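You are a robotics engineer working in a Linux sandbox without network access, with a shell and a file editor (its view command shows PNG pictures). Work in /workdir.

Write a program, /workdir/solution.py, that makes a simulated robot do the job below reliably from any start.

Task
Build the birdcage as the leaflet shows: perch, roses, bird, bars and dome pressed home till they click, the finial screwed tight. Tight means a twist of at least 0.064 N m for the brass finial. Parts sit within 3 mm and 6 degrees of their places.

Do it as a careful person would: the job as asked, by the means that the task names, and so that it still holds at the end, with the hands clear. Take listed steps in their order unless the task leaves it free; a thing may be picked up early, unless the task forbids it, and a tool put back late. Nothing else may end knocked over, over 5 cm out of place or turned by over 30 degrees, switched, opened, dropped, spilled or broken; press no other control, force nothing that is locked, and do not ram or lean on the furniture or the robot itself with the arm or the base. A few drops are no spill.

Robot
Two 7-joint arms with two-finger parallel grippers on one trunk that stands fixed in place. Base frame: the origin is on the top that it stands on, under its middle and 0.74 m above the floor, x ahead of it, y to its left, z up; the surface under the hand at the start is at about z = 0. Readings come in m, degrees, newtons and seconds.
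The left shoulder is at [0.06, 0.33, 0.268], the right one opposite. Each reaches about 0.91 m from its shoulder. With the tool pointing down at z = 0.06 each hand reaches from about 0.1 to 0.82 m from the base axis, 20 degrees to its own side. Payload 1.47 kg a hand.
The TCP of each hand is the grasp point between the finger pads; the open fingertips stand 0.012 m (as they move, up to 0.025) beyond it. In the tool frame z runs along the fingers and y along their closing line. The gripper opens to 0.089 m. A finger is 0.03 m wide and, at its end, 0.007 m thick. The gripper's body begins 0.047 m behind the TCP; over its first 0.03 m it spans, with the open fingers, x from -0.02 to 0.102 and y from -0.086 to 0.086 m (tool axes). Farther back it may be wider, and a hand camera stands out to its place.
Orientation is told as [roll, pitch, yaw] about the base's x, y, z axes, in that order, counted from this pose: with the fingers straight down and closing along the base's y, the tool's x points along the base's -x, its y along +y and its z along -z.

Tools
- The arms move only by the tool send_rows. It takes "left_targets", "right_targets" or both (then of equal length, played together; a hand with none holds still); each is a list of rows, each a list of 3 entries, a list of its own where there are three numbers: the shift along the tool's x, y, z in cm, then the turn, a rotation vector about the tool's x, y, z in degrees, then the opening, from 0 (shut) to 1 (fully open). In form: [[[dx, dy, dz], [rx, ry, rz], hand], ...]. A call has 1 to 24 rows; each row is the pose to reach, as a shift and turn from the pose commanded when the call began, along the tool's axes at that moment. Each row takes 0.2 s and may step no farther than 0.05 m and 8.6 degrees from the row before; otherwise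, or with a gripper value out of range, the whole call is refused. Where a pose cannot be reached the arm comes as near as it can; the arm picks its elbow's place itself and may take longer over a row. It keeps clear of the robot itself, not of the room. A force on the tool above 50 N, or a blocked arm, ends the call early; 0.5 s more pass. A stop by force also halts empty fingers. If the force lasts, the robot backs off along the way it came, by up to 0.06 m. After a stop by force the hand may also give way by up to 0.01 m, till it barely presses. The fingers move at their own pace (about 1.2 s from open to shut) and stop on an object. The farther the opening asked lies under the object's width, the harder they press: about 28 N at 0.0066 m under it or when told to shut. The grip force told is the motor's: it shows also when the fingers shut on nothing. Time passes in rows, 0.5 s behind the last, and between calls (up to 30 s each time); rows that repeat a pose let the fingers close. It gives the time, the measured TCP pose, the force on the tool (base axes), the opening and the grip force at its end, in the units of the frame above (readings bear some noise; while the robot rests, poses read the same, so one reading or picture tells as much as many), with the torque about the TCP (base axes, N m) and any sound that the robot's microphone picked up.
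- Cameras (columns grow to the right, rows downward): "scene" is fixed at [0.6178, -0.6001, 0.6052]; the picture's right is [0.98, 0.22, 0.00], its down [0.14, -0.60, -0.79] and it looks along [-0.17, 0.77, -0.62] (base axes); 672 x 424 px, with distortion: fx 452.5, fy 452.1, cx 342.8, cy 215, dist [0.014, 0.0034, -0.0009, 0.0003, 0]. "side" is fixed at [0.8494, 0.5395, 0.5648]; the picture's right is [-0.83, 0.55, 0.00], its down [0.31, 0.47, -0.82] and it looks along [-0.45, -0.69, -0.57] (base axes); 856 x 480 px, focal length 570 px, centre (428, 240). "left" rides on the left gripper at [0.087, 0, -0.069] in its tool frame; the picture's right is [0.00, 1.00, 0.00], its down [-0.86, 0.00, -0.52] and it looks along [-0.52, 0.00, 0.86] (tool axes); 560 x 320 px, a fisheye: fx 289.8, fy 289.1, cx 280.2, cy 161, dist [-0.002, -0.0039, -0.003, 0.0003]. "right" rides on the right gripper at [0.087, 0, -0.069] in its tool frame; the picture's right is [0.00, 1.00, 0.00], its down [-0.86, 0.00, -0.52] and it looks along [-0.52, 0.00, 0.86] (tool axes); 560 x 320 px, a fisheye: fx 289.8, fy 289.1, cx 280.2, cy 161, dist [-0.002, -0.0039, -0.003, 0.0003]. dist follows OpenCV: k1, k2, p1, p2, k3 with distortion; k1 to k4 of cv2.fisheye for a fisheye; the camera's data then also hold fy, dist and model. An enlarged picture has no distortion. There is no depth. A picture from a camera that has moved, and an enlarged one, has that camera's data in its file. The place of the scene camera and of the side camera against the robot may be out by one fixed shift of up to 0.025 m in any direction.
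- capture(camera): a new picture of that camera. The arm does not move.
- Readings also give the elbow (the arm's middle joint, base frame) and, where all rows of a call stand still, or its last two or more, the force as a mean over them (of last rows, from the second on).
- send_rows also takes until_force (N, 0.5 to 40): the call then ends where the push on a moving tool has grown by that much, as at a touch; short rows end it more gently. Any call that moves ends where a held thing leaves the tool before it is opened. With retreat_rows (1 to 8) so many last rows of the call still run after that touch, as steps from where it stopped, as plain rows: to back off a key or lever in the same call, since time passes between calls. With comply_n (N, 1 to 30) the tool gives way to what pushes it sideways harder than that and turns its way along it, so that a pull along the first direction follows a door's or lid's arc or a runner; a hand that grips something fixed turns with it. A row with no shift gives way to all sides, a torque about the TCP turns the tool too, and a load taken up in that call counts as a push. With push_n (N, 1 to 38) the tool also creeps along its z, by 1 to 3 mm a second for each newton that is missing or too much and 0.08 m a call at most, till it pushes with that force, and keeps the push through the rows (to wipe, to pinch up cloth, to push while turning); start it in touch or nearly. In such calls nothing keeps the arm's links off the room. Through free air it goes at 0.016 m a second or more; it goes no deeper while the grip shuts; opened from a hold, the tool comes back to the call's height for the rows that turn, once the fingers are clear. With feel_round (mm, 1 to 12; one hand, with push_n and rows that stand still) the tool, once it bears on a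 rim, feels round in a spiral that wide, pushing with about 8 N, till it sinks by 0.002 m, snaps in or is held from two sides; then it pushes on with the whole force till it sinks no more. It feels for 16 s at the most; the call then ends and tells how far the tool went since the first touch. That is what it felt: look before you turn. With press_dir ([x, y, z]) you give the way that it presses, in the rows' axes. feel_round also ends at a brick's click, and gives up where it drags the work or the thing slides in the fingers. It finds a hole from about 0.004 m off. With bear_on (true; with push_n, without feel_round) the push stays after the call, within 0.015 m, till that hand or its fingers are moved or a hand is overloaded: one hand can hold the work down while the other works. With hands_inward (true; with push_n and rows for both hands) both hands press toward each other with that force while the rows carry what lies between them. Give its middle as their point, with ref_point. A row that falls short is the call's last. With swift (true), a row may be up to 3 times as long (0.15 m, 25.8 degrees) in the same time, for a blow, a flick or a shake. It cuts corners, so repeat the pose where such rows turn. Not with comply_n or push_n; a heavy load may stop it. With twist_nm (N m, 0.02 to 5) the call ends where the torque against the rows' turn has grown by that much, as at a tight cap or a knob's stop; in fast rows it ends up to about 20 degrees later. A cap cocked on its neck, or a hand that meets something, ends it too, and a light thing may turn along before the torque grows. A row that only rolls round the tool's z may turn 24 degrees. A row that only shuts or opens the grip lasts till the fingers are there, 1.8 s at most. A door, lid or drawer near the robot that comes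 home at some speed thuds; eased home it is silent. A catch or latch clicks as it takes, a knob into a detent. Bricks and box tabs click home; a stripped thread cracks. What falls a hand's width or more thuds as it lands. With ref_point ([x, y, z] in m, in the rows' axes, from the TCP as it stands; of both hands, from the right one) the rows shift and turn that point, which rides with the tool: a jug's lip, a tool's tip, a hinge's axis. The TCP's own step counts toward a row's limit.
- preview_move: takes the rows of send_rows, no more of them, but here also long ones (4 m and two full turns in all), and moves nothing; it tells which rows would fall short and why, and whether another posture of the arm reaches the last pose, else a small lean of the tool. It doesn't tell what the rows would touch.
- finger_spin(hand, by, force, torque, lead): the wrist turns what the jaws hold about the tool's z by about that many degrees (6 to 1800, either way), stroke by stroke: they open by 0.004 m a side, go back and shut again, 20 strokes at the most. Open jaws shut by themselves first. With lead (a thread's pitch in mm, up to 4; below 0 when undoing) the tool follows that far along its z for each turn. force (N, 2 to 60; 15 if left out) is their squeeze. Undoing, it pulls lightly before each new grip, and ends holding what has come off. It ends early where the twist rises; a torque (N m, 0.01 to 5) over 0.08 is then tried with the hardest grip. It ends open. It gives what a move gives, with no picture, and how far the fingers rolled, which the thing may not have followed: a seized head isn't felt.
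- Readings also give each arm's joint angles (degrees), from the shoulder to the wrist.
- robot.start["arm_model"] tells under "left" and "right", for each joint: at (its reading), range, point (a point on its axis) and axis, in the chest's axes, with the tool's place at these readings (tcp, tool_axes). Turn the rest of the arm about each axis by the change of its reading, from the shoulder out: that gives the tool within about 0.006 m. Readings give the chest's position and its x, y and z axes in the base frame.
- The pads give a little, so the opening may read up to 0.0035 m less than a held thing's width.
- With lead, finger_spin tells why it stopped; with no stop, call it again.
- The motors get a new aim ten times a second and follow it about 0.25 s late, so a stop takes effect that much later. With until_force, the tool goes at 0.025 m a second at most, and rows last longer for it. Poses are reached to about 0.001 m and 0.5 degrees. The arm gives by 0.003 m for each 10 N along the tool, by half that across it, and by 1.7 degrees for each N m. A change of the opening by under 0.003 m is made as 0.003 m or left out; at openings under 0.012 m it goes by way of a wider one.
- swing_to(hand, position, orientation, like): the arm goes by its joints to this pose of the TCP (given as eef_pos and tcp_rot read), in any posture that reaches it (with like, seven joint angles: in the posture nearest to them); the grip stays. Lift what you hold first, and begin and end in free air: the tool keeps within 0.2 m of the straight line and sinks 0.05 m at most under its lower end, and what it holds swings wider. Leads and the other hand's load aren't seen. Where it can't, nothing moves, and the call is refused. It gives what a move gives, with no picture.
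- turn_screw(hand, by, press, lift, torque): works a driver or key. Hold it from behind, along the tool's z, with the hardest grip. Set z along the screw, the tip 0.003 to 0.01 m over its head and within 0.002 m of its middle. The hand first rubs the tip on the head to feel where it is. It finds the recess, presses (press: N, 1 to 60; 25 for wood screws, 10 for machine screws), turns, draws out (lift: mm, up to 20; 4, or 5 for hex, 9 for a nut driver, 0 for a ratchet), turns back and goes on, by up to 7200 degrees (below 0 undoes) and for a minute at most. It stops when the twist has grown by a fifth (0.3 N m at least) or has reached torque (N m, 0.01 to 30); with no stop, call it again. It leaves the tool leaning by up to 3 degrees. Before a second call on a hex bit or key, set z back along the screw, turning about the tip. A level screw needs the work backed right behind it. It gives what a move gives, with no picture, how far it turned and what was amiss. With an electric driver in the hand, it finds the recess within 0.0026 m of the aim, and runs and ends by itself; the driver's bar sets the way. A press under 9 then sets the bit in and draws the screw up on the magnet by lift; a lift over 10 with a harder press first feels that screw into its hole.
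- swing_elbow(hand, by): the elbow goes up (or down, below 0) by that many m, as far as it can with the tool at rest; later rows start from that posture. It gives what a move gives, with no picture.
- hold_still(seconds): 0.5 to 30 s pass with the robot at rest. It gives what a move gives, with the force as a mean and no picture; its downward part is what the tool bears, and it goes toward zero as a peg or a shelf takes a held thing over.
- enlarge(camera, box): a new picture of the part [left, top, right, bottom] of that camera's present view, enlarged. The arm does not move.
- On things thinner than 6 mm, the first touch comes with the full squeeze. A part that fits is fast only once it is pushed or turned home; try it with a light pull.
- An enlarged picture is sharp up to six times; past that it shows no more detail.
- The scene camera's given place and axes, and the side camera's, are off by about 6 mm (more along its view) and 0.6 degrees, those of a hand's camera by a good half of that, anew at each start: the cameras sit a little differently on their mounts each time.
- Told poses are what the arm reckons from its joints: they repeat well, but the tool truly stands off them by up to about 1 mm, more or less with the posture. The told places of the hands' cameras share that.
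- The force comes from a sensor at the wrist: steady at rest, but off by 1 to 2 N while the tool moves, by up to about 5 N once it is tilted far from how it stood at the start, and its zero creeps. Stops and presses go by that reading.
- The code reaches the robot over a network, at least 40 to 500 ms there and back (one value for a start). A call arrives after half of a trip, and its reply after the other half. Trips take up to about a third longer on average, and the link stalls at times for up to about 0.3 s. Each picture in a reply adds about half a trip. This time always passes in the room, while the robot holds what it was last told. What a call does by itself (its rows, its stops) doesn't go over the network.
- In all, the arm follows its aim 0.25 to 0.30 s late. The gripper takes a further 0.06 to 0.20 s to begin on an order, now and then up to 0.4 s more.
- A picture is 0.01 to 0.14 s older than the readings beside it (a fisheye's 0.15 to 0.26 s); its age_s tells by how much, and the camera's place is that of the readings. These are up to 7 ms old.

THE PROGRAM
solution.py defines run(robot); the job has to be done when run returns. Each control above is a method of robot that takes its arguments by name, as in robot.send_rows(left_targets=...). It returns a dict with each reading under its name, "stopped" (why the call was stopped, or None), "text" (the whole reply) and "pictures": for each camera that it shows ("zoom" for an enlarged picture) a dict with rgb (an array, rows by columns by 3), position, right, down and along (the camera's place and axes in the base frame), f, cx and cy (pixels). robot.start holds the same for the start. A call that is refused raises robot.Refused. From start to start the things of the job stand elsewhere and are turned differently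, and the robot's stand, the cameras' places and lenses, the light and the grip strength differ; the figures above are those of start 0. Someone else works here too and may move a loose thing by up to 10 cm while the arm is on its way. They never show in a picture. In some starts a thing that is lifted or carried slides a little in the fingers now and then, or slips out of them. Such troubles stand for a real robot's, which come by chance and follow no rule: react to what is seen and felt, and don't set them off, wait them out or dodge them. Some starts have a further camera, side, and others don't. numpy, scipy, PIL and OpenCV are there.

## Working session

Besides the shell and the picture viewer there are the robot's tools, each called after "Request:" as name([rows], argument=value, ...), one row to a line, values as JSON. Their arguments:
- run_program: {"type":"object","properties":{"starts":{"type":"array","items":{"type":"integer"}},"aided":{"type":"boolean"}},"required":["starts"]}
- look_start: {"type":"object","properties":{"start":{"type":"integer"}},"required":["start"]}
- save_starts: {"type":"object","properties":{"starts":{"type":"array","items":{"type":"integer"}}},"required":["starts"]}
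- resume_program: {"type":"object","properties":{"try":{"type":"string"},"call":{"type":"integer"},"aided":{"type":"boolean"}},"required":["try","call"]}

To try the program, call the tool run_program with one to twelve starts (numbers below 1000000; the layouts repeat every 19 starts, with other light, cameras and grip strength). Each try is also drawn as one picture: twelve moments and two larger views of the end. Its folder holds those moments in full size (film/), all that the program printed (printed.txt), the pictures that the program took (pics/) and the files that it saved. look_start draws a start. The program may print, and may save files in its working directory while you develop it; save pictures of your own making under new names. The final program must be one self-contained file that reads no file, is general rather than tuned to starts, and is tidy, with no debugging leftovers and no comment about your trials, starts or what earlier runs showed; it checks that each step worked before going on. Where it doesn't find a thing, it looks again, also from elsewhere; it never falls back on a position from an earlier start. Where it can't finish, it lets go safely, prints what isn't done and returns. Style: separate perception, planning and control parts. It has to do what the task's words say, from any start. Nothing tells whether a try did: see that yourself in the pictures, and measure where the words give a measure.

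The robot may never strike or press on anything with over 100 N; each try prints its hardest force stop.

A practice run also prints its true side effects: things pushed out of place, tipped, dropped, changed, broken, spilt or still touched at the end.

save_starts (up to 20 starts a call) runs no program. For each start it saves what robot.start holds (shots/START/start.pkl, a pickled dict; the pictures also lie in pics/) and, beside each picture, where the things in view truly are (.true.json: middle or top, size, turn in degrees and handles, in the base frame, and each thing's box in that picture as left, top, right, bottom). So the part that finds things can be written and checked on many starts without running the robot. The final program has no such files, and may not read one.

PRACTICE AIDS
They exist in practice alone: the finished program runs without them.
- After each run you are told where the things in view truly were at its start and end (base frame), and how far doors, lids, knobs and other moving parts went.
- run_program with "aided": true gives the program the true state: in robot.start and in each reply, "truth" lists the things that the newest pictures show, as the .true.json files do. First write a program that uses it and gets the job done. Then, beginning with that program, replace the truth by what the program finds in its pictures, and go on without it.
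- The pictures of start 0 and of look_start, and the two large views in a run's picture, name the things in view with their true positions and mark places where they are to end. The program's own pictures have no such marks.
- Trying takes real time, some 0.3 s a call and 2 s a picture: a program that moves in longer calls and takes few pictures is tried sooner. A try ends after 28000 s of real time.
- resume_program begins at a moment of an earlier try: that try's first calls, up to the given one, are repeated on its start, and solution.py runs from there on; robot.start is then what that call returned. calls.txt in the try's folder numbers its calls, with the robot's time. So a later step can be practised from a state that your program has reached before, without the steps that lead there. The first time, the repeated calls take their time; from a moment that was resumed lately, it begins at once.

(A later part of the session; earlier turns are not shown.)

```bash
cd /workdir && cat src/f_control.py
```

```text
# ======================================================================================================
# Control: moving, feeling and looking with one hand
# ======================================================================================================

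NOMINAL_EYE = pose(axes((-0.517, 0, 0.856), Y), (0.087, 0, -0.068))
LEAST_GRIP_STEP = 3.05 * MM


class Mishap(Exception):
    """A step didn't work out."""


class Loss(Mishap):
    """A part has left the fingers."""


class BadGrip(Mishap):
    """A part is of no use the way it sits in the fingers."""


class Link:
    """The robot, its latest readings and what it has heard."""

    def __init__(self, robot):
        self.robot, self.readings, self.clicked = robot, robot.start, False

    def call(self, name, **arguments):
        try:
            reply = getattr(self.robot, name)(**arguments)
        except self.robot.Refused as refusal:
            raise Mishap(f'{name} was refused: {refusal}') from refusal
        if 'left_eef_pos' in reply:
            self.readings = reply
        self.clicked |= any(line.startswith('heard') and ('snap' in line or 'click' in line)
                            for line in reply['text'].splitlines())
        return reply


class Hand:
    def __init__(self, link, name):
        self.link, self.name = link, name
        start = link.robot.start
        chest = pose(np.array(start['chest axes']).T, start['chest position'])
        self.arm = Arm(start['arm_model'][name], chest, 1 if name == 'left' else -1)
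        self.aim = self.pose          # the pose last commanded, which the rows count from
        self.asked = self.opening     # the opening last commanded
        self.eye = NOMINAL_EYE        # the camera's pose in the tool's frame
        self.calibrated = False
        self.lens = self.cast = None
        self.load = None              # the thing in the fingers, with its place told in the tool's frame
        self.held_by = None           # the grasp that holds it
        self.idle_force, self.idle_torque = np.zeros(3), 0.0

    def reading(self, name):
        return self.link.readings[f'{self.name}_{name}']

    @property
    def pose(self):
        turned = Rotation.from_euler('xyz', self.reading('tcp_rot'), degrees=True).as_matrix()
        return pose(turned @ FINGERS_DOWN, self.reading('eef_pos'))

    @property
    def joints(self):
        return np.radians(self.reading('joint angles'))

    @property
    def opening(self):
        return round(max(self.reading('grip_width'), 0), 3)

    @property
    def push(self):
        """The force on the tool beyond that in free air."""
        return self.reading('ft_force') - self.idle_force

    def holds(self):
        return self.reading('grip_width') > self.asked + 1.2 * MM

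    def check_load(self):
        if self.load and not self.holds():
            lost, self.load = self.load, None
            raise Loss(f'the {lost.kind.name} slipped out of the fingers')

    def send(self, poses, **options):
        rows = []
        for target in poses:
            twist = twist_to(np.eye(4), inverse(self.aim) @ target)
            rows.append([(100 * twist[:3]).tolist(), np.degrees(twist[3:]).tolist(), min(float(self.asked / FULL_OPENING), 1)])
        return self.link.call('send_rows', **{f'{self.name}_targets': rows}, **options)

    def move(self, target, step=0.025, rest=0, **stop):
        """Goes straight to a pose. With a stop (until_force or twist_nm) it tells whether that ended the move."""
        twist = twist_to(self.aim, target)
        if np.abs(twist).max() < 1e-6 and not rest:
            return False
        count = int(max(np.linalg.norm(twist[:3]) / step, np.degrees(np.linalg.norm(twist[3:])) / 6)) + 1
        poses = [between(self.aim, target, (index + 1) / count) for index in range(count)] + [target] * rest
        for first in range(0, len(poses), 24):
            rows = poses[first:first + 24]
            stopped = self.send(rows, **stop)['stopped']
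            if stopped:
                way = rows[-1][:3, 3] - self.aim[:3, 3]
                share = (self.pose[:3, 3] - self.aim[:3, 3]) @ way / (way @ way + 1e-12)
                self.aim = between(self.aim, rows[-1], share) if 'until_force' in stop else self.pose
                self.check_load()
                if not stop:
                    raise Mishap(f'the {self.name} hand was stopped: {stopped}')
                return True
            self.aim = rows[-1]
        self.check_load()
        return False

    def shift(self, shift, **options):
        return self.move(shifted(self.aim, shift), **options)

    def swing(self, tool, joints):
        """Goes to a pose by the joints, and tells whether the robot took the order."""
        if np.abs(twist_to(self.aim, tool)).max() < 1e-6:
            return True
        angles = Rotation.from_matrix(tool[:3, :3] @ FINGERS_DOWN).as_euler('xyz', degrees=True)
        try:
            stopped = self.link.call('swing_to', hand=self.name, position=tool[:3, 3].tolist(),
                                     orientation=angles.tolist(), like=np.degrees(joints).tolist())['stopped']
        except Mishap as refusal:
            note('refused', refusal)
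            return False
        self.aim = self.pose if stopped else tool
        self.check_load()
        if stopped:
            raise Mishap(f'the {self.name} arm was stopped: {stopped}')
        return True

    def tare(self):
        self.idle_force, self.idle_torque = np.array(self.reading('ft_force')), self.reading('ft_torque')[2]

    def grip(self, opening):
        """Sets the opening, and waits for fingers that have not yet got there or met something."""
        self.asked = float(np.clip(opening, 0, FULL_OPENING))
        self.send([self.aim])
        if self.opening < self.asked - 2 * MM or self.holds() and self.reading('gripper_force') < 2:
            note('grip waits', self.asked, self.reading('grip_width'), self.reading('gripper_force'))
            self.link.call('hold_still', seconds=0.7)

    def grip_lightly(self, first):
        """Closes to an opening and then on till it presses with some 16 N.

        Fingers that barely touch a thing hunt and may overshoot, so a small step is made from clear of it.
        """
        asked = first
        while asked > first - 15 * MM:
            self.grip(asked)
            force = self.reading('gripper_force')
            note('grasp', asked, self.reading('grip_width'), force, self.push)
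            if force > 13 and self.holds():
                break
            step = max(17.5 - force, 4) / 4.2 * MM
            if step < LEAST_GRIP_STEP:
                self.grip(max(self.opening + 2 * MM, asked + LEAST_GRIP_STEP))
            asked -= step

    def grasp(self, kind, grasp):
        """Makes a grasp where the hand is; a light one on a rose's paper petals."""
        opening = self.asked
        if kind is rose and grasp.width > 6 * MM:
            self.grip_lightly(grasp.width + (2 if grasp.rough else -4.7) * MM)
        else:
            self.grip(0)
            note('grasp', 0, self.reading('grip_width'), self.reading('gripper_force'), self.push)
        if not self.holds() or not grasp.rough and abs(self.opening - grasp.width) > max(3.5 * MM, 0.18 * grasp.width):
            self.grip(opening)
            raise Mishap(f'the fingers did not close on the {kind.name}')
        planned = inverse(self.pose) @ self.aim
        centred = shifted(planned, -carry(planned, fingertips(grasp.width) * Z)[1] * Y)
        self.load, self.held_by = Thing(kind, centred @ inverse(grasp.tool)), grasp

    def let_go(self, slack):
        self.load = None
        self.grip(self.opening + 2 * slack)

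    def leave(self, slack, distance=STAND_OFF):
        """Lets go and backs off along the fingers."""
        self.let_go(slack)
        self.move(backed(self.aim, distance), step=0.01)

    def press(self, most_force, lowest):
        """Pushes straight down, step by step, till a click, a force or a height."""
        line = self.pose
        inward = unit((self.arm.shoulder - line[:3, 3]) * (1, 1, 0))
        for _ in range(45):
            if self.link.clicked or self.push[2] > most_force or self.pose[2, 3] < lowest:
                break
            # Under load the arm yields away from its shoulder; each step makes up for that.
            step = 0.6 * twist_to(self.pose, line)
            step[:3] += 0.15 * MM * self.push + 0.5 * MM * inward * (self.push[2] > 2)
            step[2] = -MM
            self.move(twisted(self.aim, step, self.aim[:3, 3]), rest=1)
            note('press', self.push, twist_to(line, self.pose) * np.r_[[1000] * 3, [57.3] * 3])
        self.relax()

    def relax(self):
        self.move(self.pose, step=2 * MM)

    def roll(self, angle, axis, **stop):
        """Turns the tool clockwise, seen from above, about an upright axis. Tells whether a stop ended that."""
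        count = int(abs(angle) / 100) + 1
        return any(self.move(twisted(self.aim, np.r_[ORIGIN, -np.radians(angle / count) * Z], axis), **stop) for _ in range(count))

    def tighten(self, axis, torque):
        """Turns in small steps, and tells whether two of them running met this torque."""
        met = 0
        for _ in range(30):
            self.roll(2.5, axis)
            met = met + 1 if self.reading('ft_torque')[2] - self.idle_torque > torque else 0
            note('tighten', str(self.reading('ft_torque')), self.push, self.pose[:3, 3])
            if met == 2:
                break
        return met == 2

    def view(self, reply):
        data = next(iter(reply['pictures'].values()))
        if self.cast is None:
            self.cast = board_hue(data['rgb'])
        picture = Picture(data, board_hue(data['rgb'], self.cast))
        view = View(picture, self.pose @ self.eye, np.zeros(picture.size[::-1], np.uint8))
        return view.behind(gripper_solids(self.opening)[:8], self.pose, (0.5 if self.calibrated else 6) * MM)

    def look(self):
        """The whole picture of this hand's camera, taken once the arms are at rest."""
        self.link.call('hold_still', seconds=0.5)
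        view = self.view(self.link.call('capture', camera=self.name))
        self.lens = view.picture
        return view

    def enlarge(self, centre, half):
        half = np.clip(half, self.lens.size[0] / 12, self.lens.size[1] / 2 - 1)
        centre = np.clip(centre, half, self.lens.size - half)
        return self.view(self.link.call('enlarge', camera=self.name, box=np.r_[centre - half, centre + half].tolist()))

    def look_at(self, point, size):
        """An enlarged picture of what lies round a point, taken once the arms are at rest."""
        self.link.call('hold_still', seconds=0.5)
        local = carry(inverse(self.pose @ self.eye), point)
        return self.enlarge(self.lens.project(local[None])[0], self.lens.focal[0] * size / 2 / np.linalg.norm(local))
```

```bash
cd /workdir && cat src/g_job.py
```

```text
# ======================================================================================================
# The job
# ======================================================================================================

STEPS = [(kind, pose(turn(Z, 90 if kind is bird else 0), np.array(seat) * MM)) for kind, seats in (
    (perch, [ORIGIN]), (rose, ROSE_HOLES), (bird, [41 * Z]), (bar, BAR_HOLES), (ring, [100 * Z]), (dome, [109 * Z]),
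    (finial, [171 * Z])) for seat in seats]
PECKS = [ORIGIN] * 2 + [radius * MM * heading(angle) for radius in (0.6, 1.3) for angle in (0, 180, 60, 240, 120, 300)]
OUTLOOKS = (0.43, 0), (0.46, -0.05), (0.38, 0.04)      # the x and the sideways shift of one survey after another
ATTEMPTS = 9
TOUCH = 3.0               # N
HOVER = 25 * MM
STROKE = 270              # degrees of the wrist's roll for one grip on the finial
PITCH = 1 * MM
TIGHT = 0.12              # N m; well above the 0.064 asked for, as the torque reads up to 0.02 off


class Builder:
    def __init__(self, robot):
        self.link = Link(robot)
        self.hands = [Hand(self.link, name) for name in ('left', 'right')]
        self.scene = Scene()
        self.plan = Planner(self.scene, self.hands)
        self.outlooks = itertools.cycle(OUTLOOKS)

    def holder(self):
        return next((hand for hand in self.hands if hand.load), None)

    # Getting about

    def travel(self, hand, tool):
        """Takes a hand to a pose, if need be by way of its resting place."""
        def went(aim):
            for above, beyond, joints in self.plan.routes(hand, aim):
                note('route', hand.name, above[:3, 3], beyond[:3, 3], aim[:3, 3], np.degrees(joints).round())
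                hand.move(above)
                if hand.swing(beyond, joints):
                    hand.move(aim)
                    return True
            return False

        if tool is None:
            raise Mishap(f'the {hand.name} hand has no room')
        if not (went(tool) or went(self.plan.rest(hand)) and went(tool)):
            raise Mishap(f'the {hand.name} hand has no way to its aim')

    def park(self, hand):
        if np.linalg.norm((hand.pose - self.plan.rest(hand))[:3, 3]) > 0.03:
            self.travel(hand, self.plan.rest(hand))

    def set_fingers(self, hand, opening):
        """Moves the empty fingers, at the hand's resting place if they could touch something where they are."""
        room = self.plan.room_for(hand)
        if min(room.gripper_gap(hand.pose, round(width, 3)) for width in np.linspace(hand.opening, opening, 6)) < 0.01:
            self.park(hand)
        hand.grip(opening)

    def work_with(self, hand, tool):
        self.park(self.plan.other(hand))
        self.travel(hand, tool)

    # Looking

    def scan(self):
        """For each hand, wide and enlarged views of its half of the table from straight above."""
        views, (x, aside) = {hand: [] for hand in self.hands}, next(self.outlooks)
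        for hand, y in itertools.product(self.hands, np.add((0.07, 0.22, 0.4), aside)):
            if not hand.load and hand.asked < FULL_OPENING:
                self.set_fingers(hand, FULL_OPENING)
            self.work_with(hand, camera_aimed(hand, np.array([x, hand.arm.side * y, 0]), 0.37, -Z, hand.arm.side * Y))
            views[hand].append(hand.look())
            views[hand] += [hand.enlarge(hand.lens.size * (column, 0.45), hand.lens.size[0] / 6) for column in (0.37, 0.63)]
        return views

    def calibrate(self, hand):
        """Finds how a hand's camera sits on it, from three views of the plinth between which only the wrist rolls."""
        centre, views = np.r_[self.scene.plinth.place[:2, 3], PLINTH_TOP], []
        self.work_with(hand, fingers_down(centre + 0.22 * Z, 40 * hand.arm.side))
        hand.shift(-0.078 * Z)
        for yaw in (40, 140, 240):
            self.travel(hand, fingers_down(centre + 0.142 * Z, yaw * hand.arm.side))
            views.append(hand.look_at(centre, 0.14))
        hand.shift(0.078 * Z)
        result = fit(HOLES, pose(axes(Z, self.scene.plinth.place[:3, 0]), centre), views,
                     spread((5, 5, 0.05), (0.2, 0.2, 3)), 12 * MM, camera_leeway=spread(4, 0.5))
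        views = [replace(view, camera=view.camera @ result.camera_error) for view in views]
        self.scene.plinth.place = self.scene.cage_turned(result.place, views, 45)
        note('calibrate', hand.name, result.score, result.place[:3, 3], twist_to(np.eye(4), result.camera_error) / spread(1, 1),
             views=views, shape=HOLES, place=self.scene.plinth.place)
        if result.score < 0.7:
            raise Mishap('the plinth is not where it was seen')
        hand.eye, hand.calibrated = hand.eye @ result.camera_error, True
        return result.camera_error

    def survey(self):
        views = self.scan()
        everything = sum(views.values(), [])
        if self.scene.plinth is None:
            self.scene.read_fixtures(everything)
        if not self.scene.read_plinth(everything):
            raise Mishap('the plinth is not to be seen')
        for hand in reversed(self.hands):
            if not hand.calibrated:
                error = self.calibrate(hand)
                for view in views[hand]:
                    view.camera = view.camera @ error
                self.scene.read_fixtures(everything)
        placed = [thing.kind for thing in self.scene.built + [hand.load for hand in self.hands if hand.load]]
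        self.scene.read_things(everything, {kind: kind.count - placed.count(kind) for kind, _ in STEPS},
                               Thing(*STEPS[len(self.scene.built)]))
        self.scene.known = True
        note('survey', scene=self.scene, views=everything)

    def inspect(self, hand, thing, views):
        """Adds the hand's view of a loose thing to the views, and sets the thing's place by them."""
        views.append(hand.look_at(thing.middle, 2 * thing.kind.shape.radius + 0.035))
        self.scene.known = self.scene.refit(thing, views) if len(views) > 1 else self.scene.find_again(thing, views[0])
        note('inspect', thing.kind.name, self.scene.known, thing.score, thing.middle, thing.place[:3, 2],
             views=views, shape=thing.kind.shape, place=thing.place)
        if not self.scene.known:
            raise Mishap(f'the {thing.kind.name} is not where it was seen')

    def gauge(self, hand):
        """Measures how the load sits in the fingers, from three sides with the other hand's camera."""
        load, watcher, views = hand.load, self.plan.other(hand), []
        if load.kind in (ring, dome):
            views = [hand.look_at(carry(hand.pose, load.middle), 0.15).relative_to(hand.pose)]
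            result = fit_round(load.kind.shape, load.place, views, spread(3, 4), 6 * MM)
        else:
            self.park(watcher)
            watcher.grip(FULL_OPENING)
            point, shown, watching = self.plan.gauging(hand)
            self.work_with(hand, shown[0])
            self.travel(watcher, watching)
            for tool in shown:
                self.travel(hand, tool)
                view = watcher.look_at(carry(hand.pose, load.middle), 2 * load.kind.shape.radius + 0.02)
                views.append(view.behind(gripper_solids(hand.opening), hand.pose).relative_to(hand.pose))
            result = fit_held(load, views)
        note('gauge', load.kind.name, result.score, twist_to(load.place, result.place) / spread(1, 1),
             twist_to(np.eye(4), result.camera_error) / spread(1, 1),
             views=views, shape=load.kind.shape, place=result.place, error=result.camera_error)
        if result.score < 0.4:
            raise BadGrip(f'the {load.kind.name} is not to be made out in the fingers')
        load.place = result.place

    def sight(self, hand, tool):
        """Looks at the cage from two sides above a pose of the tool, and tells that pose anew by what it sees."""
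        before, views, load, host = self.scene.plinth.place, [], hand.load, HOSTS[hand.load.kind]
        for post in self.plan.sighting(hand, shifted(tool, (load.kind.peg + HOVER) * Z)):
            self.work_with(hand, post)
            view = hand.look_at(carry(before, host.middle), 0.15)
            views.append(view.behind(load.kind.shape.solids, hand.pose @ load.place))
        self.scene.known = self.scene.refit_cage(views, host)
        if not self.scene.known:
            raise Mishap('the cage is not where it was seen')
        return self.scene.plinth.place @ inverse(before) @ tool

    # Taking parts

    def reach(self, hand, tool):
        """Comes in along the fingers, stopping at a touch."""
        hand.move(backed(tool, (tool[:3, 3] - hand.aim[:3, 3]) @ tool[:3, 2]))
        if hand.move(backed(tool, 6 * MM), step=4 * MM, until_force=5) or hand.move(tool, step=1.5 * MM, until_force=4):
            short = (tool[:3, 3] - hand.pose[:3, 3]) @ tool[:3, 2]
            note('reach touched', short / MM, hand.push)
            if short > 4 * MM:
                raise Mishap(f'the {hand.name} hand met something on its way in')
            hand.move(backed(tool, short + MM))

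    def pick_up(self, kind, goal):
        sequel = self.plan.sequel(kind, goal)
        thing, pick = self.plan.choosing(kind, sequel)
        if thing is None:
            self.scene.known = False
            raise Mishap(f'no {kind.name} is to be seen')
        hand, views = pick.hand if pick else self.hands[int(thing.middle[1] < 0)], []
        self.set_fingers(hand, FULL_OPENING)
        for _ in range(1 if pick and kind is not rose else 2):
            self.work_with(hand, self.plan.viewpoint(hand, thing, unlike=pick.tool if pick and not views else hand.pose))
            self.inspect(hand, thing, views)
        for _ in range(3):
            pick, planned = self.plan.picking(thing, sequel)[1], thing.place
            if pick is None:
                break
            hand = pick.hand
            note('pick', hand.name, pick.grasp.rough or GRASPS[kind].index(pick.grasp), pick.grasp.fits, pick.tool[:3, 3], pick.tool[:3, 2], pick.opening)
            self.set_fingers(hand, pick.opening)
            self.work_with(hand, backed(pick.tool, STAND_OFF))
            self.inspect(hand, thing, views)
            tool = thing.place @ inverse(planned) @ pick.tool
            if self.plan.still_good(pick, tool, thing):
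                self.plan.in_vain.append(tool)
                self.reach(hand, tool)
                hand.grasp(kind, pick.grasp)
                self.plan.in_vain.clear()
                self.scene.loose.remove(thing)
                hand.move(self.plan.withdrawal(hand), step=0.01)
                return hand
        thing.score = 0
        raise Mishap(f'there is no room to take the {kind.name}')

    def hand_over(self, giver, tool, pick):
        taker, kind = pick.hand, giver.load.kind
        self.set_fingers(taker, pick.opening)
        self.work_with(giver, tool)
        self.travel(taker, backed(pick.tool, STAND_OFF))
        planned, size = giver.load.place, 2 * kind.shape.radius + 0.025
        if kind is rose:
            views = [taker.look_at(carry(giver.pose, giver.load.middle), size).relative_to(giver.pose)]
            result = fit_rose([planned], views)
        else:
            views = [hand.look_at(carry(giver.pose, giver.load.middle), size).behind(gripper_solids(other.opening), other.pose)
                     .relative_to(giver.pose) for hand, other in ((giver, taker), (taker, giver))]
            result = fit_swung(kind.shape, planned, views)
        note('handover', result.score, twist_to(planned, result.place) / spread(1, 1), views=views, shape=kind.shape,
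             place=result.place)
        if result.score < 0.3:
            raise BadGrip(f'the {kind.name} is not to be made out in the fingers')
        self.reach(taker, giver.pose @ result.place @ inverse(giver.pose @ planned) @ pick.tool)
        taker.grasp(kind, pick.grasp)
        giver.leave(5 * MM, STAND_OFF + 0.02)
        return taker

    def set_down(self, hand, place):
        thing, tool = Thing(hand.load.kind, place), place @ inverse(hand.load.place)
        self.work_with(hand, shifted(tool, 0.03 * Z))
        hand.move(shifted(tool, -3 * MM * Z), step=1.5 * MM, until_force=TOUCH)
        hand.move(shifted(hand.pose, MM * Z))
        hand.leave(4 * MM)
        self.scene.loose.append(thing)

    def take(self, kind, goal):
        """Tells the hand that ends up holding a part of this kind in a way in which it can be fitted."""
        for _ in range(4):
            hand = self.holder() or self.pick_up(kind, goal)
            if not hand.held_by.fits and not hand.held_by.rough:
                _, meeting = self.plan.handover(hand, kind, hand.load.place, hand.opening)
                hand = self.hand_over(hand, *meeting) if meeting else hand
            if hand.held_by.fits:
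                return hand
            _, place = self.plan.setting_down(hand, kind, hand.load.place, hand.opening)
            if place is None:
                raise BadGrip(f'the {kind.name} cannot be set down the way it is held')
            self.set_down(hand, place)
        raise Mishap(f'the {kind.name} cannot be turned upright')

    # Fitting parts

    def enter(self, hand, tool):
        """Lowers the load half way into its seat, trying the spots round about if it lands on the rim."""
        peg = hand.load.kind.peg
        foot = carry(hand.load.place, -peg * Z)
        for peck in PECKS:
            hand.move(shifted(tool, peck + (peg + 3 * MM) * Z), step=8 * MM, rest=1)
            hand.tare()
            hand.move(shifted(tool, peck + (peg - 6.5 * MM) * Z), step=MM, until_force=7)
            depth = peg + tool[2, 3] - hand.pose[2, 3]
            note('peck', peck / MM, depth / MM, hand.push, (carry(hand.pose, foot) - carry(tool, foot)) / MM)
            if depth > hand.load.kind.entry:
                return
            hand.shift(4 * MM * Z)
        hand.shift(HOVER * Z)
        raise Mishap(f'the {hand.load.kind.name} did not find its seat')

    def check_unturned(self, hand):
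        """The dome enters its round seat any way round, so only a look tells if it has turned in the fingers."""
        before = hand.load.place
        self.gauge(hand)
        if angle_between(before[:3, 0], hand.load.place[:3, 0]) > 3:
            hand.shift((hand.load.kind.peg + HOVER) * Z, step=3 * MM)
            raise Mishap(f'the {hand.load.kind.name} has turned in the fingers')

    def snap(self, hand, tool, thing):
        """Presses the load home as this thing and lets go of it; the ring just comes to lie on the bars."""
        kind, self.link.clicked = thing.kind, False
        self.enter(hand, tool)
        if kind is dome:
            self.check_unturned(hand)
        with contextlib.suppress(Loss):
            hand.press(kind.force, tool[2, 3] - 5 * MM)
        note('pressed', self.link.clicked, (hand.pose[:3, 3] - tool[:3, 3]) / MM)
        home = hand.pose[2, 3] < tool[2, 3] + 2.5 * MM if kind is ring else self.link.clicked
        if hand.load and not home and kind is not rose:
            hand.move(shifted(tool, (kind.peg + HOVER) * Z), step=3 * MM)
            raise BadGrip(f'the {kind.name} did not go home')
        hand.leave(3 * MM)
        if not home:
            self.tamp(hand, thing)

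    def tamp(self, hand, thing):
        """Presses a thing that stands in its seat home with the shut fingers."""
        known, self.scene.known, tool = self.scene.known, False, self.plan.tamping(hand, thing)
        if tool is not None:
            self.set_fingers(hand, 0)
            self.travel(hand, shifted(tool, STAND_OFF * Z))
            hand.move(shifted(tool, (thing.kind.peg + 3 * MM) * Z), rest=1)
            hand.tare()
            hand.move(tool, step=MM, until_force=TOUCH)
            hand.press(thing.kind.force, tool[2, 3] - 4 * MM)
            note('tamped', self.link.clicked, (hand.pose[:3, 3] - tool[:3, 3]) / MM)
            hand.shift(STAND_OFF * Z, step=0.01)
        if not self.link.clicked:
            raise Mishap(f'the {thing.kind.name} did not go home')
        self.scene.known = known

    def screw(self, hand, tool):
        """Screws the finial down stroke by stroke and tightens it, bearing on it so that the cage doesn't turn along."""
        axis, grasp = carry(tool, hand.load.place[:3, 3]), hand.held_by
        hand.move(shifted(tool, (finial.peg + HOVER) * Z))
        hand.roll(-STROKE / 2 - hand.arm.roll_sense * np.degrees(hand.joints[6]), axis)
        self.enter(hand, shifted(hand.aim, -(finial.peg + HOVER) * Z))
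        start, seated = pose(hand.aim[:3, :3], hand.pose[:3, 3]), False
        axis = carry(start, hand.load.place[:3, 3])
        for stroke in range(1, 13):
            hand.move(shifted(start, (hand.pose[2, 3] - start[2, 3] - 5 * MM) * Z), step=2 * MM)
            if seated and hand.tighten(axis, TIGHT):
                hand.relax()
                hand.leave(3 * MM)
                return
            seated = hand.roll(STROKE - turned_from(start, hand.aim), axis, twist_nm=0.07)
            note('stroke', stroke, seated, hand.push, (hand.pose[:3, 3] - tool[:3, 3]) / MM, np.degrees(hand.joints[6]))
            hand.relax()
            hand.let_go(4 * MM)
            hand.roll(-turned_from(start, hand.aim), axis)
            height = max(start[2, 3] - stroke * STROKE / 360 * PITCH, tool[2, 3]) + MM
            hand.move(shifted(start, (height - start[2, 3]) * Z))
            hand.tare()
            hand.grasp(finial, grasp)
        hand.leave(3 * MM)
        raise Mishap('the finial did not get tight')

    def fit_part(self, kind, seat):
        hand = self.take(kind, self.scene.plinth.place @ seat)
        self.gauge(hand)
        _, tool = self.plan.seating(hand, kind, hand.load.place, self.scene.plinth.place @ seat, hand.opening)
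        if tool is None:
            raise BadGrip(f'there is no room to fit the {kind.name}')
        tool = self.sight(hand, tool)
        note('ready', builder=self)
        if kind is finial:
            self.screw(hand, tool)
        else:
            self.snap(hand, tool, Thing(kind, self.scene.plinth.place @ seat))
        self.scene.built.append(Thing(kind, seat))

    # The job as a whole

    def draw_back(self):
        for hand in self.hands:
            clear = self.plan.way_out(hand)
            if clear is not None:
                note('way out', hand.name, (clear - hand.pose)[:3, 3] / MM)
                hand.aim = hand.pose
                hand.move(clear, step=5 * MM, until_force=8)

    def put_down(self, hand):
        """Lowers the load over a free spot, whichever way it sits in the fingers, and lets go of it there."""
        self.scene.known = False
        self.work_with(hand, self.plan.lowering(hand))
        hand.shift((BOARD_HEIGHT + fingertips(hand.opening) + 2 * MM - hand.aim[2, 3]) * Z, step=4 * MM, until_force=TOUCH)
        hand.leave(5 * MM, 0.12)

    def attempt(self, action, *arguments):
        """Tells whether an action worked, and prints what went wrong if it didn't."""
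        try:
            action(*arguments)
        except Mishap as mishap:
            print(f'{mishap}.'.capitalize())
            self.scene.known &= not isinstance(mishap, Loss)
            if action != self.draw_back:
                self.attempt(self.draw_back)
            if isinstance(mishap, BadGrip):
                self.attempt(self.put_down, self.holder())
            return False
        return True

    def next_step(self):
        note('step', len(self.scene.built), builder=self)
        if not self.scene.known:
            self.survey()
            note('step', len(self.scene.built), 'surveyed', builder=self)
        self.fit_part(*STEPS[len(self.scene.built)])

    def build(self):
        failures = 0
        while len(self.scene.built) < len(STEPS) and failures < ATTEMPTS:
            failures = 0 if self.attempt(self.next_step) else failures + 1
            self.scene.known &= failures == 0 or failures % 2 == 1
            if failures % 4 == 3 and self.holder():
                self.attempt(self.put_down, self.holder())
        if self.holder():
            self.attempt(self.put_down, self.holder())
        for hand in self.hands:
            self.attempt(self.park, hand)
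        left = [kind.name for kind, _ in STEPS[len(self.scene.built):]]
        print(f'Not fitted: {", ".join(left)}.' if left else 'The birdcage is built.')


def run(robot):
    Builder(robot).build()
```

```bash
cd /workdir && sed -n 272,296p src/e_planning.py && python3 build.py dev && cat build.py
```

```text
        return Room(self.scene, further=further)

    def posture(self, hand, tool, room):
        """The cost of reaching a pose and the joint angles for it."""
        best = NO_WAY, None
        for easy in EASY_POSTURES:
            joints = hand.arm.solve(tool, hand.arm.rolled_towards(tool, easy), wrap=True)
            if joints is not None:
                cramp = crowding(room.links_gap(hand.arm, joints), 15 * MM)
                best = min(best, (hand.arm.strain(joints) + cramp, joints), key=lambda pair: pair[0])
                if cramp == 0:
                    break
        return best

    def stance(self, hand, tool, room, watched=None):
        """The cost of the posture in which a hand comes in to a pose, with a point in sight."""
        strain, joints = self.posture(hand, backed(tool, STAND_OFF), room)
        if joints is None or hand.arm.solve(tool, joints) is None:
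            return NO_WAY
        return strain + (0 if watched is None else room.sight_cost(watched, (backed(tool, STAND_OFF) @ hand.eye)[:3, 3]))

    def viewpoint(self, hand, thing, unlike=None):
        """A pose from which a hand's camera sees a thing well, from another side than from the pose unlike."""
        room, point = Room(self.scene, [thing]), thing.middle
        options = [(2 * rise + (0 if unlike is None else 3 * max(0, heading(yaw) @ -unlike[:3, 0] - 0.2)),
2368 lines
"""build.py final | dev [stop=N] [resume=path] [exp=file]"""
import sys,glob,ast,base64
src=''.join(open(f).read() for f in sorted(glob.glob('/workdir/src/*.py')))
opt=dict(a.split('=') for a in sys.argv[2:])
if sys.argv[1]=='final':
    drop=set()
    for n in ast.walk(ast.parse(src)):
        if isinstance(n,ast.Expr) and isinstance(n.value,ast.Call) and getattr(n.value.func,'id','')=='note': drop|=set(range(n.lineno,n.end_lineno+1))
    src=''.join(l for i,l in enumerate(src.splitlines(True),1) if i not in drop)
else:
    res=base64.b64encode(open(opt['resume'],'rb').read()).decode() if 'resume' in opt else None
    src+=f"\n\nSTOP_AT={opt.get('stop',99)}\nRESUME={res!r}\n"+open('/workdir/dev/wrap.py').read()
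    if 'exp' in opt: src+='\n'+open(opt['exp']).read()
compile(src,'solution.py','exec')
open('/workdir/solution.py','w').write(src)
print(len(src.splitlines()),'lines')
```

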